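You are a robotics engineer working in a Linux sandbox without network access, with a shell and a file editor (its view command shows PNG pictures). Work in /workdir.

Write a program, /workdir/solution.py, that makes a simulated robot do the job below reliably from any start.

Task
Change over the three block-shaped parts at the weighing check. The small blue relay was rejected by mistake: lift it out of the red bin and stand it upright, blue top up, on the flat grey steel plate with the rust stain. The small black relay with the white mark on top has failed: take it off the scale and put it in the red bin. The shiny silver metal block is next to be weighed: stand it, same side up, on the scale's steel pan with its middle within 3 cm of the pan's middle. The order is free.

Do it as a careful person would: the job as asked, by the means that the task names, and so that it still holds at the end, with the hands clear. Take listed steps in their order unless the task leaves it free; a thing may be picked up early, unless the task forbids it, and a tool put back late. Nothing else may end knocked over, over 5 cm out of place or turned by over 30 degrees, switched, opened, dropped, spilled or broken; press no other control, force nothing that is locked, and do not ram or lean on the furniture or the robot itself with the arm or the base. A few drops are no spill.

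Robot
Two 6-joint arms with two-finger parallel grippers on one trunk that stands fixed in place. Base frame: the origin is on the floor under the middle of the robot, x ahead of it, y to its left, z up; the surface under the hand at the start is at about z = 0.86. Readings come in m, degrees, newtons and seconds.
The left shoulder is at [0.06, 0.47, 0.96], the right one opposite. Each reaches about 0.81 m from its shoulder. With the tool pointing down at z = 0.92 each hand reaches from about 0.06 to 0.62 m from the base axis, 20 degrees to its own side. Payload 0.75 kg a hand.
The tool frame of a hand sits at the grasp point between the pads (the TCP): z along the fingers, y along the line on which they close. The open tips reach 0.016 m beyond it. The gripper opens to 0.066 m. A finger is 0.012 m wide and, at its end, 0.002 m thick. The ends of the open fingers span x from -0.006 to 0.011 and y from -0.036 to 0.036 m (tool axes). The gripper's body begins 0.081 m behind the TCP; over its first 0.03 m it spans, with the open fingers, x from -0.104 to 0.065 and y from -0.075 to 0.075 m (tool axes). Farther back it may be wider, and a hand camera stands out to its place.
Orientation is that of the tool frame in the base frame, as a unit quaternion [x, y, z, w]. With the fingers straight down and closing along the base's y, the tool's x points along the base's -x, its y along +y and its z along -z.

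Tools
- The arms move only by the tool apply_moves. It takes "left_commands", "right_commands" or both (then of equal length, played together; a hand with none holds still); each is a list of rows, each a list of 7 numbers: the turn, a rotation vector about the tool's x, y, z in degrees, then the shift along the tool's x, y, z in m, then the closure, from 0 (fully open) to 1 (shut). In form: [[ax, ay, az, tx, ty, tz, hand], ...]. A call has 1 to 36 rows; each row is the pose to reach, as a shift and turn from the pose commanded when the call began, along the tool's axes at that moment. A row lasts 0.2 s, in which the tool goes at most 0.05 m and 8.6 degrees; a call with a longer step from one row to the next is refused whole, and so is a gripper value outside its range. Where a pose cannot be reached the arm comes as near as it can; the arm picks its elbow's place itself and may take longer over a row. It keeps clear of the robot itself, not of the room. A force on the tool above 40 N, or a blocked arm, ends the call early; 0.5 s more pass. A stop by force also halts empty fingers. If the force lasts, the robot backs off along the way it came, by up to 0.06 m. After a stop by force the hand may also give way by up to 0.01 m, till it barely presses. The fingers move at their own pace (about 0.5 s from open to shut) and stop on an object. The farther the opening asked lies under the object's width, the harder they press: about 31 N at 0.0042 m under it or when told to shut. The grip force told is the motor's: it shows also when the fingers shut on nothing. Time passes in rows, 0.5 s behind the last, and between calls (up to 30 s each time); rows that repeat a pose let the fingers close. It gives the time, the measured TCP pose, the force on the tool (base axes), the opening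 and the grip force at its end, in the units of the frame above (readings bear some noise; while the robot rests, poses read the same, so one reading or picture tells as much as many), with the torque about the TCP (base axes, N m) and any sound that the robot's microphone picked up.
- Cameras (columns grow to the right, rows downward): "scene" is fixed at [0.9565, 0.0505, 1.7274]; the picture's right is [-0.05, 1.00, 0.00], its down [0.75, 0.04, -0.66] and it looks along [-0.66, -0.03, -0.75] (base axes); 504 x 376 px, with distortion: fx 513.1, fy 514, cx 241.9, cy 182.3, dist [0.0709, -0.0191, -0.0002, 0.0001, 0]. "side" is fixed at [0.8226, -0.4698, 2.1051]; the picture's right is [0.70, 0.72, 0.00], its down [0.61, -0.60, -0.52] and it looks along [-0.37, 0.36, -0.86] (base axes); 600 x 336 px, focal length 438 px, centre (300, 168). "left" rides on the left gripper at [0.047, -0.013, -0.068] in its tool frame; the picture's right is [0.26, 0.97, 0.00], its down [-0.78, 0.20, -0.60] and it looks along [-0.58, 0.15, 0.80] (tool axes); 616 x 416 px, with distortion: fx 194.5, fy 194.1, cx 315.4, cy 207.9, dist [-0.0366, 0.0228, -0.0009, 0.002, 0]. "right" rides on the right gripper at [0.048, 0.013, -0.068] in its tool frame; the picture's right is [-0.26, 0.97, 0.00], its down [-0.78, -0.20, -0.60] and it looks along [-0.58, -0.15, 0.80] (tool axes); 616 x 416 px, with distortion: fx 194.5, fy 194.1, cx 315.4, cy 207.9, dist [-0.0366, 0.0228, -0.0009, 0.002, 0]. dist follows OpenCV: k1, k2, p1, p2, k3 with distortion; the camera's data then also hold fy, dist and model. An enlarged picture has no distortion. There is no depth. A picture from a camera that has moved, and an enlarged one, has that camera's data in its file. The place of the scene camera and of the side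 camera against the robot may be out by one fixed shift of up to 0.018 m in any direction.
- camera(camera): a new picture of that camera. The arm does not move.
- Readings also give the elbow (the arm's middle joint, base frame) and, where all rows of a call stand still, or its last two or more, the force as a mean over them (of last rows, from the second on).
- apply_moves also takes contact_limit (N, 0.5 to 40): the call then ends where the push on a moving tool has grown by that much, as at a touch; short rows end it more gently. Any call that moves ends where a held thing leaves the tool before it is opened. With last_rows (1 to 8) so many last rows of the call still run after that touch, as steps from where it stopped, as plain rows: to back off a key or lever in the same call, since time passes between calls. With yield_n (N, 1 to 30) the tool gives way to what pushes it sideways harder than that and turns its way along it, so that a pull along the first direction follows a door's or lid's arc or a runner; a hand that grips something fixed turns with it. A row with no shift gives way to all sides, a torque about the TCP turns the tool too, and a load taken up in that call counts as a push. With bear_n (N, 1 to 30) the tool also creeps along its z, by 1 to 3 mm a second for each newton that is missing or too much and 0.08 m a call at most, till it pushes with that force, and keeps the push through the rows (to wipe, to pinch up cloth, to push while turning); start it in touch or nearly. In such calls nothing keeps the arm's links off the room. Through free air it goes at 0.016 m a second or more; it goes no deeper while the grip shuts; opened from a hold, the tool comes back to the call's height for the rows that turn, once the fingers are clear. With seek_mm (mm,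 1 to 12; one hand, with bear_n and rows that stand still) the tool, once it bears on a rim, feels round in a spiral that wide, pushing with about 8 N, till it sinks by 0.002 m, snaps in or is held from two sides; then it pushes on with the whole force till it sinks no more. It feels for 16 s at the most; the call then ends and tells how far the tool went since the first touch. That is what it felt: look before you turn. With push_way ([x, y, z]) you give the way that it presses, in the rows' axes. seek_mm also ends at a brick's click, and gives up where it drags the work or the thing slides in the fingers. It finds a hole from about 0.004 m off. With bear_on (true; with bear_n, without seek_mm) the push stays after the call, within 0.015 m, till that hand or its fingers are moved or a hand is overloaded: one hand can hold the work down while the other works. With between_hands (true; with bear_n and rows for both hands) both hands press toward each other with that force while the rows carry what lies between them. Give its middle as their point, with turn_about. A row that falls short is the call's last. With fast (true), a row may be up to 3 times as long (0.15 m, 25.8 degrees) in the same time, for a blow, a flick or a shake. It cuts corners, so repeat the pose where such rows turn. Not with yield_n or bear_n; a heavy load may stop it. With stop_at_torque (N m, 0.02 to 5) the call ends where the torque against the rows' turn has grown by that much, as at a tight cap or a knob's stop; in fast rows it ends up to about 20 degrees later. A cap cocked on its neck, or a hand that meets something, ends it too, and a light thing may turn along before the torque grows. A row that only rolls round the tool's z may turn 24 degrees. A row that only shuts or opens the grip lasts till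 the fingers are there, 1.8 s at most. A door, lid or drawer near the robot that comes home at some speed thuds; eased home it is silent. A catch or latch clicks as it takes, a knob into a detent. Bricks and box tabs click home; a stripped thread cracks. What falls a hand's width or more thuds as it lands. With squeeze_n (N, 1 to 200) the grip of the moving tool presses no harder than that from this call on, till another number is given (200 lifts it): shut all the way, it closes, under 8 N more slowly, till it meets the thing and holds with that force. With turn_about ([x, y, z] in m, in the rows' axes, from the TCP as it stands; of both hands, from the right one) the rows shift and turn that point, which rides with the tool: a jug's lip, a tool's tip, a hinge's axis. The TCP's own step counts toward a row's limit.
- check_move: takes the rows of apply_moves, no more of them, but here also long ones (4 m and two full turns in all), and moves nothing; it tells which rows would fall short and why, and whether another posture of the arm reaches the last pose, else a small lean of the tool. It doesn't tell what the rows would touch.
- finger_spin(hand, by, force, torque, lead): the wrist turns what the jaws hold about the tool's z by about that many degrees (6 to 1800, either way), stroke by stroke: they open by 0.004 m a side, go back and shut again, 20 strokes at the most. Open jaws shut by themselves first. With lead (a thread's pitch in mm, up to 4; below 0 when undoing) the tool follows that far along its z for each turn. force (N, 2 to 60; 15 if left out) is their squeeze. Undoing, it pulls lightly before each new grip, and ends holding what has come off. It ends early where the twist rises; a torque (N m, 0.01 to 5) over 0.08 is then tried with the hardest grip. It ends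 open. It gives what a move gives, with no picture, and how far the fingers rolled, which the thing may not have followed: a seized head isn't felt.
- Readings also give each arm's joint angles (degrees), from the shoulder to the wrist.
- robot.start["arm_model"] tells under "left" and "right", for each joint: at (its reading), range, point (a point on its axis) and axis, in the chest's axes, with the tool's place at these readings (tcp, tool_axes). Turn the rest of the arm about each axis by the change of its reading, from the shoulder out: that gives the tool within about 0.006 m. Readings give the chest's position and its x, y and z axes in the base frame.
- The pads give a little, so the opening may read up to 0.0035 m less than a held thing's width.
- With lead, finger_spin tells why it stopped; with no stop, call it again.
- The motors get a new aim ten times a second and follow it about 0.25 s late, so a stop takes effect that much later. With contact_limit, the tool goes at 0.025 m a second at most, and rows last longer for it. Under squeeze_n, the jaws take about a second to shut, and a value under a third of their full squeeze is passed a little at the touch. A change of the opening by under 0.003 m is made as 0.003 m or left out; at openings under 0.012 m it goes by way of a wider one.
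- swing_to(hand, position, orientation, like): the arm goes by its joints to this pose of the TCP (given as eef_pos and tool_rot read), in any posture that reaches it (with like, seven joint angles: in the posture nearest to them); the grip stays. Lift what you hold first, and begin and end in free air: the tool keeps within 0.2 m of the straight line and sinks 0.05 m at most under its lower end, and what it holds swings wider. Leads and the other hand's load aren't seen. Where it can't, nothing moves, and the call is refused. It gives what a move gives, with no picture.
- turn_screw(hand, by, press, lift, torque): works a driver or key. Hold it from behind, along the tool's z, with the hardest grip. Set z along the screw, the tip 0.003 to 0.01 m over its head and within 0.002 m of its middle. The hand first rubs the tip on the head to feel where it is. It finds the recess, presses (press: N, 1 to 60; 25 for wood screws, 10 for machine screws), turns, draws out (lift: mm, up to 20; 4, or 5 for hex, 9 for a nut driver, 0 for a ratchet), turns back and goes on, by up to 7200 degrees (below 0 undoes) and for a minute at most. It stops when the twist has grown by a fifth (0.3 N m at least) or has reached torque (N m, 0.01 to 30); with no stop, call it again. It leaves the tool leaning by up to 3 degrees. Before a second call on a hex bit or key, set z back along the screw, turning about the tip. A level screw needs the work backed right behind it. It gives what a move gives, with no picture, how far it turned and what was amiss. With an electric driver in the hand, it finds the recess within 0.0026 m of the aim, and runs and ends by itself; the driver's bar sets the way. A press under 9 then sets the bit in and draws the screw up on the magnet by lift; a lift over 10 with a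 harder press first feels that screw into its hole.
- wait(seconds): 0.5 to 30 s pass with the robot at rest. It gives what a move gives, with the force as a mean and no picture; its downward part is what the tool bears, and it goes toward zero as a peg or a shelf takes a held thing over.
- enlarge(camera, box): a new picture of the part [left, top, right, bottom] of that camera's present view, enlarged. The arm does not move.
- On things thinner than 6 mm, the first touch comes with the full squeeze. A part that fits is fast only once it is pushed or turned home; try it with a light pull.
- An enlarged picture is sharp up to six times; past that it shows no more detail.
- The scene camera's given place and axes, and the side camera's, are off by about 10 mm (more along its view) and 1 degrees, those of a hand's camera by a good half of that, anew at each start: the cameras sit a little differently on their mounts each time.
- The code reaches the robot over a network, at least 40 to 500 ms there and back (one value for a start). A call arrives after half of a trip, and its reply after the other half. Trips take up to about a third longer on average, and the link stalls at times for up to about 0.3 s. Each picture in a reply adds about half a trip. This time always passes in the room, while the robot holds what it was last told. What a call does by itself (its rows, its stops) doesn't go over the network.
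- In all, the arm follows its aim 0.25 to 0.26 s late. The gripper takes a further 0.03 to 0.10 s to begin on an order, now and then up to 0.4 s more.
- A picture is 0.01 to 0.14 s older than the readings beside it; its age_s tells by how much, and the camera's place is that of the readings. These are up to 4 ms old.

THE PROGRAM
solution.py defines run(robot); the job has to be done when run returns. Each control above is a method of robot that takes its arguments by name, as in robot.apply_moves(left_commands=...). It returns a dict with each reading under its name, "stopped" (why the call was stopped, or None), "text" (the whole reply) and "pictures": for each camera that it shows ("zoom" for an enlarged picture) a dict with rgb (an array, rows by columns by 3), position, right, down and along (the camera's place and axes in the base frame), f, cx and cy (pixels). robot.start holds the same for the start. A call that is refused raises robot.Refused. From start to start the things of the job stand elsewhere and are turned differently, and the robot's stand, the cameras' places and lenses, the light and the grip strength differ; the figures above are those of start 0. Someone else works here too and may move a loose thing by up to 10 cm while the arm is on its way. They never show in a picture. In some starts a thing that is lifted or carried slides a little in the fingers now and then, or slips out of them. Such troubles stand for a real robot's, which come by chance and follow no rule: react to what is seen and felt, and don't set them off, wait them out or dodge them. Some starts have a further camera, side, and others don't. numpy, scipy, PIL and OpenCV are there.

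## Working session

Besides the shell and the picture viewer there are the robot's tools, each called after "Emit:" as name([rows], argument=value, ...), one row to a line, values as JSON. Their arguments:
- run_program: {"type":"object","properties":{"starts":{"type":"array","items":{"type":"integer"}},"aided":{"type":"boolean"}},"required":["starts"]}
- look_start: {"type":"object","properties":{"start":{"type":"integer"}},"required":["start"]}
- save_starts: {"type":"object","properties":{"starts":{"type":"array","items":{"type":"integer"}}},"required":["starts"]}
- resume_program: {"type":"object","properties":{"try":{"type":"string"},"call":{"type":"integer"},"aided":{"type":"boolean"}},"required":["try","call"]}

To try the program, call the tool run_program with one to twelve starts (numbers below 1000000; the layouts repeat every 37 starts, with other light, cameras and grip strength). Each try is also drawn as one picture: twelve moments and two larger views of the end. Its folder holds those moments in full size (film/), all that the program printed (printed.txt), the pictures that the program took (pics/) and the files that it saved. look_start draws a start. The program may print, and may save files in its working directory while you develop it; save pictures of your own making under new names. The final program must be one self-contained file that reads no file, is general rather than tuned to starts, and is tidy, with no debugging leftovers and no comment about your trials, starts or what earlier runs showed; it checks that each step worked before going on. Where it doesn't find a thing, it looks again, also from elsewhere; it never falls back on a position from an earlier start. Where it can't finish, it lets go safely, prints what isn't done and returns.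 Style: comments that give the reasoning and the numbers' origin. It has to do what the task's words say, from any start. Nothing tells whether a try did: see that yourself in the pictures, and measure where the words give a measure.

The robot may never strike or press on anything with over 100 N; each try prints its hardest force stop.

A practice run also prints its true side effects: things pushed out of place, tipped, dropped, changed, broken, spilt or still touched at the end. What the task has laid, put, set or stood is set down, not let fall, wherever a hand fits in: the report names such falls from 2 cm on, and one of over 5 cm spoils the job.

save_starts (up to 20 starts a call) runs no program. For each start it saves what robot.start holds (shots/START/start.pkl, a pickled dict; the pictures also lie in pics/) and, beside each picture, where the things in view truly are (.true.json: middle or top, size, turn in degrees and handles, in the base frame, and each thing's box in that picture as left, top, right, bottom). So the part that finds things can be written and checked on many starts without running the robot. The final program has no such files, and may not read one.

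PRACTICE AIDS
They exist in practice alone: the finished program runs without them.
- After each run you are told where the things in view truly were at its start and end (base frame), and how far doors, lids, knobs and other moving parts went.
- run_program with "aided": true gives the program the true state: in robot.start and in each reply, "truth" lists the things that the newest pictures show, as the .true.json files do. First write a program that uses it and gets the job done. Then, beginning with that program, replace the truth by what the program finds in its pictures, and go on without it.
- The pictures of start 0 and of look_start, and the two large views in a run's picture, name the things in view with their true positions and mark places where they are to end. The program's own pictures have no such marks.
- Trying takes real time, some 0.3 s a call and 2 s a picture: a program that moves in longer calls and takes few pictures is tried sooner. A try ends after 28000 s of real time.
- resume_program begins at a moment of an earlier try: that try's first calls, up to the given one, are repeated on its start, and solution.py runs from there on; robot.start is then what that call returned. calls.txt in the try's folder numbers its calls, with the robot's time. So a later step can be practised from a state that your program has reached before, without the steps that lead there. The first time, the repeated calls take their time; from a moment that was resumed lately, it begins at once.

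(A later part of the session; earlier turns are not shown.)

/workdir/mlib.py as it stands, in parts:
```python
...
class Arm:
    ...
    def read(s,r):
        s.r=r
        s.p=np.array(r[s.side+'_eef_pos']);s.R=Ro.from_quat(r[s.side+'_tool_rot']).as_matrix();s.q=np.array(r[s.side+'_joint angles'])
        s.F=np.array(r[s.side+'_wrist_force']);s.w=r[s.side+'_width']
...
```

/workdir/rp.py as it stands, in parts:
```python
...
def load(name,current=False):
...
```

```bash
cd /workdir; cat src/f_job.py; cat inj4.py; cat slides.py
```

```text
# ----------------------------------------------------------------------------------- the job

class Job:
    """Works toward the goal one step at a time, each chosen from what is known by then."""

    STEPS = 70            # an undisturbed job takes about a dozen
    HOVER = 0.065         # over the grip pose: the fingertips then clear the part by 25 mm
    # Where the hands look from, one round after another: x, y left, y right and turn.
    LOOKOUTS = ((0.31, 0.20, -0.15, 0), (0.42, 0.12, -0.24, 0), (0.27, 0.34, -0.02, 0),
                (0.40, 0.32, -0.08, -50 * DEG), (0.30, 0.06, -0.32, 50 * DEG))

    def __init__(self, robot):
        self.robot, self.world = robot, World(robot.start)
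        self.planner = Planner(self.world)
        self.arms = {side: Arm(robot, self.world, side) for side in SIDES}
        self.placed = set()       # parts that were set down by hand and seen standing afterwards
        self.lost = set()         # parts that went astray and have not been in the hand since
        self.fallen = set()       # parts that have slipped out of the hand or toppled
        self.dead_ends = 0
        self.searches = {thing: 0 for thing in self.world.things}     # that have led to no grip yet

    # Looking.

    def look(self, arm):
        """Takes a picture by hand, and lets the large things in it correct the arm's pose."""
        view = arm.look()
        for thing in self.world.fixtures:
            if thing.known:
                self.world.refresh(thing, view)
        return view

    def overview(self, round_):
        """Views from all cameras, with the hands 0.27 m over the bench and out of the way."""
        world = self.world
        x, y_left, y_right, turn = self.LOOKOUTS[round_]
        for arm in self.arms.values():
            arm.rise(TRAVEL)
        # The hand that has to make room goes first.
        moves = zip(self.arms.values(), (y_left, y_right))
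        for arm, y in sorted(moves, key=lambda move: (move[0].tool[1, 3] - move[1]) * move[0].link.shoulder[1]):
            arm.travel(tool_poses([x, y, BENCH + 0.27, 0, 0, turn])[0])
        fixed = [View(name, self.robot.camera(camera=name)["pictures"][name]) for name in world.fixed_cameras]
        # Bin and scale come first: they show each camera where it is.
        for view in fixed:
            for thing in (world.bin, world.scale):
                if thing.known:
                    world.refresh(thing, view)
                else:
                    world.locate(thing, [view], *WHOLE_BENCH)
        return [self.look(arm) for arm in self.arms.values()] + fixed

    def find(self, things):
        """Seeks these things; each further search is wider and from elsewhere."""
        world = self.world
        views = self.overview(max(self.searches[thing] for thing in things))
        for thing in things:
            if not thing.known:
                near = thing in self.lost and self.searches[thing] < 2
                area = (world.place(thing), 0.2) if near else WHOLE_BENCH
                fallen = thing in world.parts and (thing in self.lost or self.searches[thing] > 0)
                world.locate(thing, views, *area, fallen)
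            self.searches[thing] += thing in self.lost or not thing.known

    def lose(self, part):
        part.known = False
        self.placed.discard(part)
        self.lost.add(part)

    def confirm(self):
        """Looks at the finished work once more with all cameras; tells whether it still holds."""
        finished = [part for part in self.world.parts if self.done(part)]
        views = self.overview(0)
        for part in finished:
            sightings = [self.world.check(view, part) for view in views]
            self.dbg=[round(s.evidence,2) for s in sightings]
            if sum(sighting.evidence for sighting in sightings) < 0:
                self.lose(part)
        return all(self.done(part) for part in finished)

    # Handling.

    def park(self, arm):
        """Takes the hand up and out to its own side, clear of the other arm's work."""
        x, y, _ = arm.link.shoulder
        rest = tool_poses([x + 0.24, 0.9 * y, BENCH + 0.29, 0, 0, 0])[0]
        if np.linalg.norm(arm.tool[:3, 3] - rest[:3, 3]) > 0.05:
            arm.travel(rest)

    def take(self, part, side, grip, approach):
        """Grips the part, after a look from just above it and another with the fingers round it."""
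        arm, world = self.arms[side], self.world
        shape, planned, width = part.shape, world.pose(part), grip_width(part.shape, grip)
        for other in self.arms.values():
            if other is not arm:
                self.park(other)
        arm.travel(planned @ approach)
        arm.set_fingers(opening_for(width))
        # The second look is from the side, maybe against a dark ground, and need only half agree.
        for height, tolerance, agreement in ((self.HOVER, 0.004, 1.0), (0.0, 0.0025, 0.5)):
            arm.creep(lifted(planned @ approach, height), tolerance)
            view = self.look(arm)
            # How a stray part lies is told better from here than it was from afar.
            if height and part in self.lost:
                world.locate(part, [view], world.place(part), 0.02, fallen=True)
            if not part.known or world.refresh(part, view).score <= agreement * shape.enough:
                self.lose(part)
                raise Mishap(f"the {part.name} is not where it was")
            planned = self.track(part, shape, planned)
            arm.settle(lifted(planned @ approach, height), tolerance)
        self.placed.discard(part)
        error = offset(planned @ grip, arm.tool)
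        arm.set_fingers(0.0)
        # The pads give by up to 3.5 mm.
        if abs(arm.opening + 0.001 - width) > 0.005:
            self.lose(part)
            arm.set_fingers(opening_for(width))
            raise Mishap(f"the fingers missed the {part.name}")
        # Closing pads centre the part and square it up; the rest of the error stays.
        arm.part, arm.grip = part, grip @ frame((error[0], 0, error[2]), (0, error[4], 0))
        part.known, self.searches[part] = False, 0
        self.lost.discard(part)

    def track(self, part, shape, planned):
        """The part's new pose, turned as near as can be to the planned one, if that is close."""
        change = self.world.place(part) - place_of(planned)
        change[2] = wrap(change[2], shape.period)
        if part.shape is not shape or np.hypot(*change[:2]) > 0.015 or abs(change[2]) > 15 * DEG:
            raise Mishap(f"the {part.name} is not as planned for")
        return standing(place_of(planned) + change, part.base)

    def deliver(self, arm):
        """Carries the held part to its goal or a stopover, sets it down and sees that it stands."""
        part, world = arm.part, self.world
        destination = self.planner.release(arm.side, part, arm.grip, arm.tool)
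        if destination is None:
            self.put_back(arm)
            raise Mishap(f"there is no place for the {part.name}")
        hover = lifted(destination.pose @ arm.grip, HEADROOM)
        way = self.planner.low_way(arm.side, part, arm.grip, arm.tool, hover)
        arm.creep(way[0], 0.004)
        arm.follow(way, 8)
        # From over the bin's rim the camera can tell where the hand is; from inside it cannot.
        for pose in ([way[-1]] if way[-1][2, 3] > hover[2, 3] + 0.04 else []) + [hover]:
            arm.creep(pose, 0.004)
            before = np.array([world.place(thing) for thing in world.fixtures])
            self.look(arm)
            if np.abs([world.place(thing) for thing in world.fixtures] - before)[:, :2].max() > 0.008:
                raise Mishap(f"the place for the {part.name} is not as planned for")
            arm.settle(pose, 0.004)
        arm.touch_down(destination.pose @ arm.grip)
        released, seat = arm.reading, np.linalg.inv(destination.pose @ arm.grip) @ destination.stand
        self.let_go(arm)
        view = self.look(arm)
        world.put(part, destination.shape, destination.stand[2, 3],
                  place_of(world.true_tool(arm.side, released) @ seat))
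        self.inspect(arm, view, part)

    def inspect(self, arm, view, part):
        """Sees that the part just set down stands where and how it should."""
        world, expected = self.world, self.world.place(part).copy()
        sighting = world.refresh(part, view)
        # A part that slides in the fingers may also swing round in them, and then topples.
        if world.has_toppled(part, sighting):
            self.fallen.add(part)
            self.lose(part)
            raise Mishap(f"the {part.name} has toppled")
        # Seen at a slant, the block mirrors what the pan does, and a third of its edges may vanish.
        seen = sighting.score > part.shape.enough * (0.67 if part is world.block else 1)
        if not seen or np.hypot(*(world.place(part) - expected)[:2]) > 0.012:
            self.lose(part)
            raise Mishap(f"the {part.name} is not standing where it was set down")
        self.lost.discard(part)
        self.placed.add(part)
        # A block that has fallen is rolled on, a quarter turn at a time, until it shows a top.
        if part is world.block and part in self.fallen and part.shape.upright:
            if world.shows_top(arm.close_up(view, carry(world.pose(part), part.shape.top))):
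                self.fallen.discard(part)
                print("The silver block has fallen once. Its top and underside look alike, "
                      "so it may now be upside down.")
            else:
                part.shape = world.rolled

    def let_go(self, arm):
        """Opens and goes up clear of the part, which counts as astray until it is seen again."""
        part, width = arm.part, grip_width(arm.part.shape, arm.grip)
        self.world.put(part, part.shape, BENCH, place_of(arm.tool))
        self.lose(part)
        arm.part = None
        # Fingers that have shut on nothing rise first, as the part may lie right beside them.
        if arm.opening > width / 2:
            arm.set_fingers(opening_for(width))
        arm.rise(arm.tool[2, 3] + self.HOVER)

    def put_back(self, arm):
        """Sets the held part down on whatever is beneath it."""
        corners = carry(arm.tool, into(arm.grip, arm.part.shape.faces.reshape(-1, 3)))
        try:
            arm.touch_down(lifted(arm.tool, -np.min(corners[:, 2] - self.world.ground(corners))))
        except Mishap as mishap:
            print(mishap)
        self.let_go(arm)

    # The course of the job.

    def holder(self, part):
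        world = self.world
        return {world.blue: world.plate, world.black: world.bin, world.block: world.scale}[part]

    def done(self, part):
        world, holder = self.world, self.holder(part)
        if not (part in self.placed and holder.known):
            return False
        middle = world.pose(part)[:3, 3]
        if part is world.black:
            return part.base == BIN_FLOOR and world.within(holder, middle, 0.01)
        if part is world.blue:
            return part.shape.upright and part.base == PLATE_TOP and world.within(holder, middle, 0.018)
        # 30 mm are allowed; 10 of them are kept for errors of measuring.
        off_middle = np.linalg.norm(middle[:2] - world.place(holder)[:2])
        return part.shape.upright and part.base == PAN_TOP and off_middle < 0.02

    def step(self):
        """Does the next thing that is due; tells whether there is nothing more to do."""
        world = self.world
        for arm in self.arms.values():
            if arm.has_lost_part():
                self.fallen.add(arm.part)
                self.let_go(arm)
                arm.set_fingers(FULL_OPENING)
            if arm.part:
                self.deliver(arm)
                return False
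        missing = [t for t in world.things if not t.known and self.searches[t] < len(self.LOOKOUTS)]
        if missing:
            self.find(missing)
            return False
        # Without bin and scale, neither the arms' errors nor the obstacles are known.
        due = [part for part in world.parts if world.bin.known and world.scale.known
               and part.known and self.holder(part).known and not self.done(part)]
        # The easiest part goes first.  The block waits for an empty pan unless it is in the way.
        plans = {part: self.planner.pick(part) for part in due}
        self.dbg=[round(float(p[0]),1) for p in plans.values()]
        part = min(due, key=lambda part: plans[part][0] + 4 * (part is world.block), default=None)
        # Moving a part to a dead end may make room for another, but it is tried twice at most.
        if due and plans[part][0] < (np.inf if self.dead_ends < 2 else Planner.DEAD_END):
            self.dead_ends += plans[part][0] >= Planner.DEAD_END
            self.take(part, *plans[part][1:])
            return False
        return self.confirm()

    def leave(self):
        """Leaves the hands empty and high, whatever has happened, and tells what is not done."""
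        for arm in self.arms.values():
            try:
                if arm.part:
                    self.put_back(arm)
                arm.rise(TRAVEL)
            except Mishap as mishap:
                print(mishap)
        for part in self.world.parts:
            if not self.done(part):
                print(f"Not done: the {part.name} is not in its place.")

    def work(self):
        try:
            for _ in range(self.STEPS):
                try:
                    if self.step():
                        break
                except Mishap as mishap:
                    print(f"{mishap}; trying again")
        finally:
            self.leave()


def run(robot):
    Job(robot).work()

# ---- dev: carry the block to and fro on the pan with two kinds of hold
def _hold(shape,quarter,tilt,deep):
    axes=frame(turn=quarter*np.pi/2*UP)[:3,:3]@FINGERS_DOWN@frame(turn=(0,tilt,0))[:3,:3];g=np.eye(4);g[:3,:3]=axes
    low=TIP*np.cos(tilt)+0.005*abs(np.sin(tilt))
    if deep: g[:3,3]=(low+0.006)*UP-PAD_X*axes[:,0]-0.008*axes[:,2]*(1,1,0)
    else: g[:3,3]=max(shape.size[2]/2+0.004,low+0.007)*UP-PAD_X*axes[:,0]
    return g
_work=Job.work
def _w(J):
    _work(J);W=J.world;P=J.planner;B=W.block;n=[0];J.STEPS=150;W.shows_top=lambda v:True
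    def done(p): return p is not B or n[0]>=44
    def pick(p):
        c=[_hold(p.shape,q,t*DEG,n[0]%2) for q in range(4) for t in(-30,30)];k=P.grip_costs('right',p,p.shape,W.pose(p)[None],np.array(c))[0]+[3*(grip_width(p.shape,g)>0.05) for g in c]
        i=k.argmin();tr('HOLD',['old','deep'][n[0]%2]);n[0]+=1
        return k[i],'right',c[i],c[i]
    def release(side,p,g,t):
        x,y,_=W.place(W.scale);ds=P._destinations(p,p.shape,[(x-0.03,y+(0.05 if t[1,3]<y else -0.05),PAN_TOP,0)],False,15*DEG)
        return ds[P._best_of(side,p,p.shape,ds,g[None])[1][0]]
    J.done=done;P.pick=pick;P.release=release;J.confirm=lambda:True;_work(J)
Job.work=_w
import pickle,numpy as np,glob,sys,re
for run in sorted(glob.glob('runs/009*')+glob.glob('runs/010*')+glob.glob('runs/01[5-9]*')+glob.glob('runs/02*')):
    try: S,LOG,OV=pickle.load(open(run+'/log.pkl','rb'));T=open(run+'/trace.txt').read().split('\n')
    except Exception: continue
    out=[];F=0;n=0
    for l in T:
        if ' TAKE ' in l: tk=l
        m=re.match(r' *(\d+) +fingers 0 -> ([\d.]+) ([\d.]+)',l)
        if m and float(m[2])>20:
            c=int(m[1]);F=float(m[3]);s='left' if ' left ' in tk else 'right';nm='billet' if 'block' in tk else 'relay';z=[];n+=1;lo=99
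            for L in LOG[c-1:]:
                r=L[3]
                if s+'_eef_pos' not in r: continue
                if r[s+'_width']>float(m[2])/1000+0.005 or 'bear_n' in L[2]: break
                if r[s+'_width']<0.01: z.append(99);break
                t=r.get('truth') or [];t=t['things'] if isinstance(t,dict) else t
                x=[x for x in t if nm in x['name'] and np.linalg.norm(np.array(x['centre'])-r[s+'_eef_pos'])<0.05]
                if x: z.append((r[s+'_eef_pos'][2]-x[0]['centre'][2])*1000)
            if len(z)>1 and z[-1]-z[0]>5: out.append('%s%s:%s'%(tk.split()[2][:3],re.search(r'tilt(-?\d+)',tk)[1],'OUT' if z[-1]==99 else '%.0f'%(z[-1]-z[0])))
    print(run[5:].replace('start',''),'F%.0f'%F,'n%d'%n,*out,end=' | ')
```

```bash
cd /workdir; cat > t23.py <<'E'
import pickle,numpy as np,glob,sys,re
for run in sorted(glob.glob('runs/023*')):
    S,LOG,OV=pickle.load(open(run+'/log.pkl','rb'));T=open(run+'/trace.txt').read().split('\n')
    hold=None;res={'old':[],'deep':[],None:[]}
    for l in T:
        if 'HOLD' in l: hold=l.split()[-1]
        if ' TAKE ' in l: tk=l
        m=re.match(r' *(\d+) +fingers 0 -> ([\d.]+) ([\d.]+)',l)
        if m and float(m[2])>20:
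            c=int(m[1]);s='left' if ' left ' in tk else 'right';nm='billet' if 'block' in tk else 'relay';z=[]
            for L in LOG[c-1:]:
                r=L[3]
                if s+'_eef_pos' not in r: continue
                if r[s+'_width']>float(m[2])/1000+0.005 or 'bear_n' in L[2]: break
                if r[s+'_width']<0.01: z.append(999);break
                t=r.get('truth') or [];t=t['things'] if isinstance(t,dict) else t
                x=[x for x in t if nm in x['name'] and np.linalg.norm(np.array(x['centre'])-r[s+'_eef_pos'])<0.06]
                if x: z.append((r[s+'_eef_pos'][2]-x[0]['centre'][2])*1000)
            if len(z)>1: res[hold].append('%.0f'%(z[-1]-z[0])+('@%d'%c if z[-1]-z[0]>25 else ''))
    print(run)
    for k,v in res.items(): print('  ',k,' '.join(v))
E
python3 t23.py; grep -n -i "mishap\|trying\|footing" runs/023*/printed.txt | head; tail -5 runs/023_start43/printed.txt
```

```text
runs/023_start118
   old -0 6 6 6 27@388 7 6 6 5 6 7 6 8 10 13 6 7 7 6 10 10 6
   deep -6 -6 -6 18 -7 1 -2 18 -5 -5 -7 -5 -3 19 -7 -5 19 -7 -1 -7 -7 1
   None 4 13 2 1000@115 5
runs/023_start40
   old -1 -0 -0 0 22 -0 -0 0 0 20 2 20 0 22 -1 0 0 3 -0 -0 21 1
   deep 4 0 -0 0 -0 21 -0 1 0 -0 -0 1 1 -0 0 -0 1 0 20 1 24 1
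   None 3 4 -1 2
runs/023_start43
   old 29@148 2 1 1 0 1 3 27@501 2 0 0 -0 -0 -0 3 0 1 20 0 3 0 0
   deep -5 2 20 -1 -0 5 -0 1 0 21 7 1 1 1 1 0 0 1 0 0 22 1
   None -1 2 1 5
runs/023_start118/printed.txt:1:the silver block has slipped out; trying again
runs/023_start40/printed.txt:1:the silver block is not as planned for; trying again
runs/023_start43/printed.txt:1:the silver block found no footing at the expected height; trying again
runs/023_start43/printed.txt:2:the right arm was stopped: stopped in row 1 (right hand): the force on the tool passed its limit at 40 N (the readings are from after the stop); the commanded pose is now the measured one; trying again
the silver block found no footing at the expected height; trying again
the right arm was stopped: stopped in row 1 (right hand): the force on the tool passed its limit at 40 N (the readings are from after the stop); the commanded pose is now the measured one; trying again
```

```bash
cd /workdir; cat tb.py; grep -n -B14 -A14 "footing" runs/023_start43/trace.txt | cut -c1-200
```

```text
import sys,pickle,glob,numpy as np
run=glob.glob(f'runs/{sys.argv[1]}*')[0];S,LOG,OV=pickle.load(open(run+'/log.pkl','rb'));name,side=sys.argv[2:4];a,b=map(int,sys.argv[4:6])
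for c,n,k,r,p in LOG:
    if a<=c<=b:
        t=r.get('truth') or [];t=t['things'] if isinstance(t,dict) else t
        x=[(np.round(np.array(x['centre'])*1000).astype(int).tolist(),x['yaw'],x.get('tilt')) for x in t if name in x['name']]
        print(c,n[:5],r.get('time_s'),np.round(np.array(r.get(side+'_eef_pos',[]))*1000).astype(int).tolist(),r.get(side+'_width'),r.get(side+'_wrist_force'),x,'B' if 'bear_n' in k else '',(r.get('stopped') or '')[:60],[l for l in r['text'].split('\n') if 'heard' in l] or '')
142-465 TAKE silver block right (417,-106,61) z910 w42 tilt30 h21 yaw151 cost[0.8]
143-471   refresh silver block right True m0.77 c1.00 s1.00 (417,-106,61) z910
144-475   refresh silver block right True m0.73 c1.00 s0.87 (417,-106,61) z910
145-476   fingers 0 -> 40.8 32.8
146-485   touch [15.6, 0.1] dz -1.0 Fz [3.0, 4.9, 8.6]
147-489   refresh silver block right True m0.74 c1.00 s1.00 (416,-207,-1) z910
148-489 HOLD old
149-489 TAKE silver block right (416,-207,-1) z910 w42 tilt30 h26 yaw89 cost[0.7]
150-496   refresh silver block right True m0.75 c1.00 s1.00 (416,-207,-1) z910
151-500   refresh silver block right True m0.77 c0.96 s0.88 (416,-207,-1) z910
152-501   fingers 0 -> 40.8 33.4
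153-512    settle n6 [-1.2 -0.5 -7.8] [-0.9 -0.4 -0. ] lag [ -5.4  -9.  -29.9]
154-519    settle n6 [-0.7  1.9 -7. ] [-0.7 -0.3 -0.2] lag [ -3.8  -6.1 -32. ]
155-526    settle n6 [ -2.    0.7 -11.1] [-1.1 -0.3 -0.6] lag [ -6.    4.9 -27.9]
156:527 MISHAP the silver block found no footing at the expected height
157-534 STOPPED stopped in row 1 (right hand): the force on the tool passed its limit at 40 N (the readings are from after the stop); the commanded pose is now the measured one | time_s: 838.2 left_ee
158-534 MISHAP the right arm was stopped: stopped in row 1 (right hand): the force on the tool passed its limit at 40 N (the readings are from after the stop); the commanded pose is now the measured o
159-546    settle n6 [-1.3  1.1 -7.9] [-0.5 -0.7 -0.5] lag [ -9.3  -0.8 -27.9]
160-547   touch [0.1] dz 22.8 Fz [12.0, 4.8]
161-551   refresh silver block right True m0.74 c1.00 s1.00 (421,-112,59) z910
162-551 HOLD deep
163-551 TAKE silver block right (421,-112,59) z910 w42 tilt30 h21 yaw149 cost[0.8]
164-557   refresh silver block right True m0.77 c1.00 s1.00 (421,-112,59) z910
165-561   refresh silver block right True m0.74 c1.00 s0.87 (421,-112,59) z910
166-562   fingers 0 -> 40.8 33.0
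167-570   touch [15.1, 0.0] dz -0.1 Fz [3.5, 7.4, 5.6]
168-574   refresh silver block right True m0.76 c1.00 s1.00 (416,-208,30) z910
169-574 HOLD old
170-574 TAKE silver block right (416,-208,30) z910 w42 tilt30 h26 yaw120 cost[0.7]
```

```bash
cd /workdir; python3 tb.py 023_start43 billet right 500 550 | cut -c1-200; grep -n "settle n6" runs/023*/trace.txt | cut -c1-160 | head -30
```

```text
500 camer None [] None None [([415, -211, 933], 2.0, 0)]   
501 apply 794.5 [418, -207, 933] 0.0408 [-2.3, -3.5, 3.6] [([415, -211, 933], 2.0, 0)]   
502 apply 796.2 [418, -207, 953] 0.0408 [0.2, -1.1, -11.8] [([415, -211, 953], 2.0, 1)]   
503 apply 797.3 [417, -207, 960] 0.0408 [17.4, 19.0, -0.7] [([415, -211, 960], 2.0, 0)]   
504 apply 799.8 [418, -150, 966] 0.0411 [13.4, 17.0, 2.6] [([422, -160, 933], 35.0, 0)]   
505 apply 801.6 [413, -103, 966] 0.0408 [7.1, 10.1, 0.5] [([422, -112, 934], 60.0, 2)]   
506 apply 802.7 [416, -104, 965] 0.0408 [2.4, 9.9, 19.0] [([423, -112, 933], 62.0, 0)]   
507 apply 803.8 [416, -104, 965] 0.0408 [0.9, 9.8, 23.2] [([423, -112, 933], 62.0, 0)]   
508 apply 804.9 [416, -104, 965] 0.0408 [-2.7, 4.1, 24.8] [([423, -112, 933], 62.0, 0)]   
509 apply 806.0 [416, -104, 965] 0.0408 [4.5, 11.9, 28.6] [([423, -112, 933], 62.0, 0)]   
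510 apply 807.1 [416, -104, 965] 0.0408 [-2.6, -0.9, 21.5] [([423, -112, 933], 62.0, 0)]   
511 apply 808.1 [416, -104, 965] 0.0408 [-0.6, -0.7, 19.8] [([423, -112, 933], 62.0, 0)]   
512 apply 809.2 [416, -105, 965] 0.0408 [5.5, 12.1, 26.9] [([423, -112, 933], 62.0, 0)]   
513 camer None [] None None [([423, -112, 933], 62.0, 0)]   
514 apply 811.0 [416, -105, 965] 0.0408 [4.8, 12.2, 25.3] [([423, -113, 933], 61.0, 0)]   
515 apply 812.1 [415, -106, 965] 0.0408 [6.7, 13.2, 25.5] [([423, -114, 933], 61.0, 0)]   
516 apply 813.2 [415, -108, 964] 0.0408 [2.9, 7.6, 22.7] [([422, -116, 933], 61.0, 0)]   
517 apply 814.4 [415, -108, 964] 0.0408 [5.2, 17.1, 30.5] [([422, -116, 933], 61.0, 0)]   
518 apply 815.5 [415, -108, 964] 0.0411 [5.5, 18.2, 34.0] [([422, -116, 933], 61.0, 0)]   
519 apply 816.6 [415, -108, 963] 0.0408 [4.3, 15.8, 33.1] [([422, -116, 933], 61.0, 0)]   
520 apply 817.8 [415, -109, 962] 0.0408 [-0.5, 7.6, 32.7] [([422, -116, 933], 61.0, 0)]   
521 apply 818.9 [415, -108, 962] 0.0408 [-14.5, -17.7, 18.2] [([422, -116, 933], 61.0, 0)]   
522 apply 820.0 [416, -108, 960] 0.0411 [5.0, 13.7, 35.0] [([422, -116, 933], 61.0, 0)]   
523 apply 821.1 [416, -108, 960] 0.0408 [-11.1, -11.2, 24.6] [([422, -116, 933], 61.0, 0)]   
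524 apply 822.2 [416, -107, 960] 0.0408 [-15.4, -20.5, 19.3] [([423, -115, 933], 62.0, 0)]   
525 apply 823.3 [416, -107, 960] 0.0408 [-12.7, -20.1, 20.1] [([423, -115, 933], 62.0, 0)]   
526 apply 824.4 [417, -107, 960] 0.0408 [-13.7, -21.5, 19.4] [([423, -115, 933], 62.0, 0)]   
527 apply 828.2 [417, -106, 960] 0.0408 [-6.9, -14.3, 6.0] [([424, -114, 933], 61.0, 0)] B  
528 apply 829.5 [417, -106, 960] 0.0408 [-6.5, -13.8, 7.0] [([424, -114, 933], 61.0, 0)]   
529 apply 832.1 [412, -153, 960] 0.0408 [-10.3, -8.1, 16.9] [([414, -163, 933], 29.0, 0)]   
530 apply 834.0 [414, -206, 958] 0.0408 [-11.8, -5.2, 17.5] [([412, -217, 933], 2.0, 0)]   
531 apply 835.1 [414, -206, 958] 0.0411 [9.4, 19.3, 24.2] [([412, -217, 933], 2.0, 0)]   
532 camer None [] None None [([412, -217, 933], 2.0, 0)]   
533 apply 836.9 [415, -206, 958] 0.0408 [-11.7, -4.5, 33.3] [([412, -217, 933], 2.0, 0)]   
534 apply 838.2 [415, -206, 957] 0.0408 [8.2, 8.9, 5.4] [([413, -217, 933], 2.0, 0)]  stopped in row 1 (right hand): the force on the tool passed  
535 apply 839.5 [415, -206, 958] 0.0408 [-10.5, -10.5, -4.9] [([413, -216, 933], 2.0, 0)]   
536 apply 842.0 [420, -152, 958] 0.0408 [11.6, 12.7, 8.2] [([423, -161, 933], 36.0, 0)]   
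537 apply 843.9 [416, -105, 959] 0.0408 [11.0, 14.6, 5.9] [([423, -113, 934], 61.0, 3)]   
538 apply 845.0 [416, -105, 959] 0.0408 [13.3, 15.8, 7.9] [([423, -113, 934], 62.0, 3)]   
539 camer None [] None None [([423, -113, 934], 62.0, 3)]   
540 apply 846.8 [416, -106, 958] 0.0411 [9.9, 7.2, 18.1] [([424, -113, 933], 62.0, 1)]   
541 apply 847.8 [416, -106, 957] 0.0408 [6.0, 1.9, 17.4] [([424, -114, 933], 62.0, 0)]   
542 apply 848.9 [416, -106, 957] 0.0408 [6.3, 1.8, 17.8] [([424, -114, 933], 62.0, 0)]   
543 apply 850.0 [416, -106, 957] 0.0408 [4.0, 0.4, 15.2] [([423, -114, 933], 62.0, 0)]   
544 apply 851.1 [416, -107, 957] 0.0408 [0.6, -3.0, 14.6] [([423, -114, 933], 62.0, 0)]   
545 apply 852.2 [416, -107, 957] 0.0408 [-1.3, -6.2, 12.3] [([423, -114, 933], 62.0, 0)]   
546 apply 853.2 [416, -107, 957] 0.0408 [-2.6, -8.9, 12.0] [([422, -115, 933], 62.0, 0)]   
547 apply 857.1 [413, -108, 957] 0.0408 [-5.3, -11.4, 4.8] [([420, -116, 933], 61.0, 0)] B  
548 apply 858.6 [409, -107, 949] 0.066 [0.9, 0.2, 4.3] [([420, -116, 933], 61.0, 0)]   
549 apply 860.1 [399, -107, 962] 0.066 [-6.9, -13.2, -5.5] [([420, -116, 933], 61.0, 0)]   
550 apply 861.3 [410, -105, 1001] 0.066 [0.6, -0.5, -8.7] [([420, -116, 933], 61.0, 0)]   
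runs/023_start118/trace.txt:113:359    settle n6 [-0.2 -1.2 -7.3] [-0.7  0.7  0.4] lag [ -9.4  -8.4 -28.7]
runs/023_start118/trace.txt:115:372    settle n6 [ 0.  -0.5 -8.8] [-0.6  0.7  0.4] lag [ -3.5 -10.3 -31.6]
runs/023_start118/trace.txt:123:407    settle n6 [-0.2  0.6 -4.2] [ 0.5  0.3 -0.3] lag [ -4.1  -2.4 -20.3]
runs/023_start118/trace.txt:176:584    settle n6 [ 0.5 -0.4 -9.7] [-0.5  0.9  0.6] lag [ -6.1  -8.4 -31.7]
runs/023_start118/trace.txt:266:883    settle n6 [ 1.2 -0.2 -7. ] [-0.2  0.5  0.1] lag [ -7.4  -8.3 -27.8]
runs/023_start118/trace.txt:267:890    settle n6 [ 1.  -0.6 -7.1] [-0.5  0.4  0.3] lag [  3.   -8.5 -25.5]
runs/023_start118/trace.txt:268:897    settle n6 [ 0.  -0.6 -9. ] [-0.5  0.7  0.7] lag [  1.4 -12.7 -28.2]
runs/023_start118/trace.txt:312:1050    settle n6 [-0.5 -1.  -7.9] [-0.6  0.8  0.3] lag [-10.4  -6.4 -28.1]
runs/023_start118/trace.txt:313:1057    settle n6 [ 1.4 -1.  -7.2] [-0.5  0.5  0.5] lag [ -1.7  -9.7 -28.7]
runs/023_start118/trace.txt:314:1064    settle n6 [  0.9  -0.5 -10.4] [-0.6  0.9  0.6] lag [  4.9 -10.8 -28.9]
runs/023_start40/trace.txt:114:358    settle n6 [-1.2 -0.  -5.6] [ 0.5  0.8 -0.2] lag [-10.   -7.1 -25.2]
runs/023_start40/trace.txt:116:368    settle n6 [ 0.3  0.7 -7.4] [ 0.5  0.5 -0.1] lag [ -5.6  -3.3 -23.5]
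runs/023_start40/trace.txt:123:388    settle n6 [-1.5 -2.9  1. ] [ 0.9  0.5 -0.4] lag [ 4.8  5.8 26.7]
runs/023_start40/trace.txt:143:454    settle n6 [ 0.4  0.6 -5.3] [ 0.3  0.6 -0.3] lag [ -9.8 -12.7 -29.4]
runs/023_start40/trace.txt:198:632    settle n6 [ 0.5 -0.2 -4.8] [ 0.2  0.2 -0.5] lag [ -5.9   0.1 -18.8]
runs/023_start40/trace.txt:230:729    settle n6 [-1.3  0.4 -5.2] [ 0.5  0.6 -0.5] lag [-11.4   5.3 -24.5]
runs/023_start40/trace.txt:232:737    settle n6 [ 0.2 -0.6 -6.6] [ 0.6  0.5 -0. ] lag [ -7.1   0.4 -21.9]
runs/023_start40/trace.txt:264:833    settle n6 [-0.5  0.1 -7.1] [ 0.5  0.8 -0.1] lag [-14.   -4.5 -27.6]
runs/023_start40/trace.txt:343:1094    settle n6 [ 1.8  1.3 -4.1] [-0.1  0.3 -0.4] lag [ -5.2  -3.5 -19.3]
runs/023_start40/trace.txt:369:1168    settle n6 [-0.3  1.  -6.6] [ 0.4  0.8 -0.1] lag [ -6.7  -1.4 -19.9]
runs/023_start40/trace.txt:377:1195    settle n6 [-3.4 -1.6 -8.5] [ 0.8  1.8 -0. ] lag [ -2.3  -7.2 -17. ]
runs/023_start40/trace.txt:385:1226    settle n6 [-1.6 -2.5  1.6] [ 1.1  0.4 -0.2] lag [ 4.   5.4 14.4]
runs/023_start43/trace.txt:51:163    settle n6 [-2.   0.5 -5.9] [-0.7 -0.1 -0.1] lag [-14.3   8.7 -23.4]
runs/023_start43/trace.txt:153:512    settle n6 [-1.2 -0.5 -7.8] [-0.9 -0.4 -0. ] lag [ -5.4  -9.  -29.9]
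runs/023_start43/trace.txt:154:519    settle n6 [-0.7  1.9 -7. ] [-0.7 -0.3 -0.2] lag [ -3.8  -6.1 -32. ]
runs/023_start43/trace.txt:155:526    settle n6 [ -2.    0.7 -11.1] [-1.1 -0.3 -0.6] lag [ -6.    4.9 -27.9]
runs/023_start43/trace.txt:159:546    settle n6 [-1.3  1.1 -7.9] [-0.5 -0.7 -0.5] lag [ -9.3  -0.8 -27.9]
runs/023_start43/trace.txt:196:668    settle n6 [-2.3 -0.  -5.9] [-0.6 -0.  -0.9] lag [ -5.3   4.8 -16.7]
runs/023_start43/trace.txt:307:1021    settle n6 [-0.7 -0.6 -4.8] [-0.6 -0.1 -0.3] lag [ -3.1  -5.3 -21.2]
runs/023_start43/trace.txt:358:1190    settle n6 [-2.3  0.7 -6. ] [-0.9 -0.4 -0.5] lag [ -9.7   5.  -20.8]
```

```bash
cd /workdir; cat slip.py; for r in 010 017 022; do python3 slip.py $r | cut -c1-150; done
```

```text
import pickle,numpy as np,glob,sys
from scipy.spatial.transform import Rotation as R
for run in sorted(sum([glob.glob(f'runs/{a}*') for a in sys.argv[1:]],[])):
    S,LOG,OV=pickle.load(open(run+'/log.pkl','rb'));T=open(run+'/trace.txt').read().split('\n')
    for m in [l for l in T if 'MISHAP' in l and 'slipped' in l]:
        c=int(m.split()[0])
        if any('DROP' in l and c-5<=int(l.split()[0])<=c for l in T if l): continue
        tk=[l for l in T if ' TAKE ' in l and int(l.split()[0])<c][-1];g=[int(l.split()[0]) for l in T if 'fingers 0' in l and int(l.split()[0])<c][-1]
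        print(run[5:],tk[:100]);s='left' if ' left ' in tk else 'right'
        for l in LOG[g-1:c+1]:
            r=l[3];t=r.get('truth') or [];t=t['things'] if isinstance(t,dict) else t
            if s+'_eef_pos' not in r: continue
            print('  ',l[0],r['time_s'],np.round(np.array(r[s+'_eef_pos'])*1000),r[s+'_width'],r[s+'_grasp_force'],[(np.round(np.array(x['centre'])*1000).astype(int).tolist(),x['yaw'],x['tilt']) for x in t if ('billet' if 'block' in m else 'relay') in x['name']],(r['stopped'] or '')[:18])
010_start43 109 TAKE silver block right (248,93,64) z860 w54 tilt-20 h28 yaw64 cost4.7
   126 210.2 [250.  94. 884.] 0.054 32.8 [([249, 89, 883], 65.0, 0)] 
   127 211.7 [250.  90. 902.] 0.054 32.8 [([248, 85, 901], 65.0, 3)] 
   128 213.2 [251.  96. 958.] 0.054 32.9 [([249, 91, 957], 65.0, 1)] 
   129 214.2 [251.  96. 966.] 0.054 32.5 [([249, 91, 966], 65.0, 1)] 
   130 216.3 [307.  27. 972.] 0.054 33.1 [([303, 22, 971], 47.0, 2)] 
   131 218.6 [346. -30. 977.] 0.0 25.8 [([334, 109, 883], -42.0, 180)] stopped in row 5 (
   132 220.1 [ 345.  -31. 1002.] 0.0 26.1 [([334, 109, 883], -42.0, 180)] 
017_start40 509 TAKE silver block right (320,3,-60) z860 LYING w44 tilt-20 h27 yaw30 cost[103.7]
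   522 700.7 [321.   8. 888.] 0.0409 32.7 [([317, 4, 883], 120.0, 0)] 
   523 702.4 [320.   5. 903.] 0.0409 32.6 [([316, 1, 897], 120.0, 1)] 
   524 704.5 [323.   9. 951.] 0.0 25.4 [([304, 51, 881], -157.0, 90)] stopped in row 3 (
   525 706.0 [ 322.    8. 1007.] 0.0 25.8 [([304, 51, 881], -157.0, 90)] 
017_start40 534 TAKE silver block right (306,50,-68) z860 w43 tilt-20 h28 yaw22 cost[1.1]
   549 742.4 [303.  54. 889.] 0.0456 32.4 [([304, 53, 881], -158.0, 90)] 
   550 744.0 [301.  51. 899.] 0.0456 33.2 [([302, 49, 890], -138.0, 91)] 
   551 744.9 [302.  54. 922.] 0.0465 1.3 [([304, 53, 906], -171.0, 90)] 
   552 745.9 [304.  56. 928.] 0.0 23.0 [([304, 54, 881], -157.0, 90)] stopped in row 1 (
   553 747.2 [304.  55. 974.] 0.0 22.8 [([304, 54, 881], -157.0, 90)] 
017_start40 912 TAKE silver block left (320,-20,-57) z860 LYING w54 tilt-50 h28 yaw-57 cost[12.4]
   931 1251.3 [332. -14. 890.] 0.0542 33.3 [([320, -20, 881], -140.0, 90)] 
   932 1253.0 [328.  -9. 904.] 0.0542 32.6 [([318, -17, 897], 154.0, 88)] 
   933 1254.4 [324. -11. 940.] 0.0542 33.1 [([316, -19, 935], -179.0, 89)] 
   934 1256.7 [324. -12. 977.] 0.0 25.9 [([330, -70, 881], -150.0, 90)] stopped in row 3 (
   935 1257.8 [324. -11. 983.] 0.0 26.3 [([330, -70, 881], -150.0, 90)] stopped in row 1 (
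022_start118  87 TAKE silver block right (308,114,-17) z860 w42 tilt-40 h29 yaw73 cost[inf, 103.5, 7.1]
   101 184.6 [306. 109. 883.] 0.0408 33.0 [([308, 112, 883], -17.0, 0)] 
   102 186.2 [305. 107. 897.] 0.0408 33.1 [([306, 111, 898], -17.0, 1)] 
   103 188.1 [309. 109. 952.] 0.0 25.4 [([312, 123, 883], -34.0, 0)] stopped in row 3 (
   104 189.6 [ 310.  108. 1012.] 0.0 25.4 [([312, 123, 883], -34.0, 0)] 
022_start123 123 TAKE silver block left (380,271,-18) z860 w54 tilt-30 h28 yaw-18 cost[9.6]
   136 235.7 [381. 270. 886.] 0.0541 33.0 [([377, 274, 883], 164.0, 0)] 
   137 237.3 [381. 272. 912.] 0.0541 33.7 [([377, 275, 909], 164.0, 1)] 
   138 238.6 [381. 270. 945.] 0.0541 33.3 [([377, 274, 942], 164.0, 0)] 
   139 240.4 [383. 271. 980.] 0.0 25.5 [([377, 294, 881], -120.0, 90)] stopped in row 3 (
   140 241.8 [ 385.  270. 1029.] 0.0 25.8 [([377, 294, 881], -120.0, 90)] 
```

```bash
cd /workdir; awk '$1>=139' runs/022_start123/trace.txt | cut -c1-190 | head -70; python3 tb.py 022_start123 billet left 150 200 | cut -c1-150 | awk 'NR%6==1'
```

```text
139 STOPPED stopped in row 3 (left hand): the held thing left the tool; the commanded pose is now the measured one | time_s: 240.4 left_eef_pos: [0.3832, 0.271, 0.9795] left_tool_rot: [0.146
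139 MISHAP the silver block has slipped out
142 FIND ['silver block']
147   afresh silver block left 0.51 (377,289,-34) z860
147  locate silver block True (380,292,-32) z860 [(0.13, (38, 30)), (0.13, (38, 28)), (0.08, (39, 30)), (0.08, (38, 28)), (-0.1, (37, 38)), (-0.1, (32, 43)), (-0.12, (32, 43)), (-0.13, (33, 
147 TAKE silver block left (380,292,-32) z860 w54 tilt-30 h28 yaw-32 cost[9.6]
154   afresh silver block left 0.66 (369,298,-28) z860 LYING
154  locate silver block True (369,298,-28) z860 LYING [(0.24, (37, 30)), (0.15, (38, 28))]
154   refresh silver block left True m0.66 c1.00 s0.81 (368,298,-28) z860 LYING
154 MISHAP the silver block is not as planned for
154 TAKE silver block left (368,298,-28) z860 LYING w44 tilt-10 h31 yaw-28 cost[8.8]
162   afresh silver block left 0.57 (371,297,-29) z860 LYING
162  locate silver block True (371,297,-29) z860 LYING [(0.15, (37, 30)), (0.12, (38, 28)), (0.11, (38, 28)), (0.02, (37, 28))]
162   refresh silver block left True m0.57 c1.00 s1.00 (371,297,-29) z860 LYING
166   afresh silver block left 0.53 (331,311,-32) z860 LYING
166   refresh silver block left True m0.43 c0.98 s0.91 (331,311,-32) z860 LYING
166 MISHAP the silver block is not as planned for
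166 TAKE silver block left (331,311,-32) z860 LYING w44 tilt0 h31 yaw58 cost[7.6]
177  locate silver block False (331,311,-32) z860 LYING []
177 MISHAP the silver block is not where it was
177 FIND ['silver block']
184   afresh silver block left 0.53 (380,290,-30) z860
184  locate silver block True (380,294,-30) z860 [(0.14, (38, 30)), (0.14, (38, 28)), (0.09, (38, 28)), (0.08, (39, 30)), (0.01, (33, 51)), (0.01, (32, 43)), (0.0, (32, 43)), (0.0, (33, 46))
184 TAKE silver block left (380,294,-30) z860 w54 tilt-30 h28 yaw-30 cost[9.6]
192   afresh silver block left 0.64 (368,298,-28) z860 LYING
192  locate silver block True (368,298,-28) z860 LYING [(0.22, (37, 30))]
192   refresh silver block left True m0.64 c1.00 s0.83 (368,298,-28) z860 LYING
192 MISHAP the silver block is not as planned for
192 TAKE silver block left (368,298,-28) z860 LYING w44 tilt-10 h31 yaw-28 cost[8.8]
200   afresh silver block left 0.58 (371,297,-31) z860 LYING
200  locate silver block True (371,297,-31) z860 LYING [(0.16, (37, 30)), (0.16, (37, 30)), (0.13, (38, 28)), (0.12, (38, 28))]
200   refresh silver block left True m0.58 c1.00 s1.00 (371,297,-31) z860 LYING
205   refresh silver block left True m0.46 c0.98 s0.89 (369,297,-31) z860 LYING
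207   fingers 0 -> 54.5 33.4
208 MISHAP the fingers missed the silver block
208 FIND ['silver block']
218   afresh silver block scene 0.60 (386,297,-25) z860 LYING
218  locate silver block True (380,291,-27) z860 LYING [(0.21, (38, 28)), (0.21, (38, 28)), (0.21, (39, 30)), (0.21, (37, 30)), (0.21, (38, 28)), (0.2, (37, 28)), (-0.14, (33, 52)), (-0.2, (
218 TAKE silver block left (380,291,-27) z860 LYING w44 tilt-10 h31 yaw-27 cost[8.8]
226   afresh silver block left 0.58 (378,289,-29) z860
226  locate silver block True (378,289,-29) z860 [(0.16, (38, 28)), (0.15, (38, 28)), (0.15, (37, 28)), (0.01, (38, 28)), (0.0, (38, 28))]
226   refresh silver block left True m0.58 c1.00 s1.00 (378,289,-29) z860
226 MISHAP the silver block is not as planned for
226 TAKE silver block left (378,289,-29) z860 w54 tilt-30 h28 yaw-29 cost[9.6]
234   afresh silver block left 0.61 (368,294,-26) z860 LYING
234  locate silver block True (368,294,-26) z860 LYING [(0.19, (37, 28)), (0.17, (38, 28))]
234   refresh silver block left True m0.61 c0.99 s0.87 (368,294,-27) z860 LYING
234 MISHAP the silver block is not as planned for
234 TAKE silver block left (368,294,-27) z860 LYING w44 tilt-10 h31 yaw-27 cost[8.8]
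242   afresh silver block left 0.58 (377,289,-30) z860
242  locate silver block True (377,289,-30) z860 [(0.16, (38, 28)), (0.16, (38, 28)), (0.14, (37, 28)), (0.14, (37, 28))]
242   refresh silver block left True m0.58 c1.00 s1.00 (377,289,-30) z860
242 MISHAP the silver block is not as planned for
242 TAKE silver block left (377,289,-30) z860 w54 tilt-30 h28 yaw-30 cost[9.6]
250   afresh silver block left 0.64 (367,294,-27) z860 LYING
250  locate silver block True (367,294,-27) z860 LYING [(0.22, (37, 28)), (0.16, (38, 28)), (0.11, (37, 28))]
250   refresh silver block left True m0.64 c0.99 s0.85 (367,294,-27) z860 LYING
250 MISHAP the silver block is not as planned for
250 TAKE silver block left (367,294,-27) z860 LYING w44 tilt-10 h31 yaw-27 cost[8.8]
258   afresh silver block left 0.56 (376,289,-30) z860
258  locate silver block True (376,289,-30) z860 [(0.14, (38, 28)), (0.14, (38, 28)), (0.12, (37, 28)), (0.11, (37, 28)), (0.1, (37, 28))]
258   refresh silver block left True m0.56 c1.00 s1.00 (376,289,-29) z860
258 MISHAP the silver block is not as planned for
258 TAKE silver block left (376,289,-29) z860 w54 tilt-30 h28 yaw-29 cost[9.6]
266   afresh silver block left 0.63 (367,294,-27) z860 LYING
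266  locate silver block True (367,294,-27) z860 LYING [(0.21, (37, 28))]
266   refresh silver block left True m0.63 c1.00 s0.84 (367,294,-27) z860 LYING
266 MISHAP the silver block is not as planned for
266 TAKE silver block left (367,294,-27) z860 LYING w44 tilt-10 h31 yaw-27 cost[8.8]
274   afresh silver block left 0.56 (376,290,-30) z860
150 apply 259.2 [384, 293, 1038] 0.066 [11.0, -7.3, 3.4] [([377, 294, 881], -120.0, 90)]   
156 apply 266.4 [382, 291, 1039] 0.066 [1.8, -1.7, -8.3] [([377, 294, 881], -120.0, 90)]   
162 camer None [] None None [([377, 294, 881], -120.0, 90)]   
168 apply 280.4 [372, 298, 982] 0.066 [1.0, -1.7, -9.0] [([377, 294, 881], -120.0, 90)]   
174 apply 289.0 [332, 316, 1013] 0.066 [0.3, 0.4, 6.2] [([377, 294, 881], -120.0, 90)]   
180 apply 296.8 [333, 315, 1043] 0.066 [2.3, -2.1, -7.0] [([377, 294, 881], -120.0, 90)]   
186 apply 308.6 [380, 291, 1043] 0.066 [11.3, -7.8, 4.3] [([377, 294, 881], -120.0, 90)]   
192 camer None [] None None [([377, 294, 881], -120.0, 90)]   
198 apply 323.0 [370, 298, 983] 0.066 [1.4, -0.8, 6.6] [([377, 294, 881], -120.0, 90)]   
```

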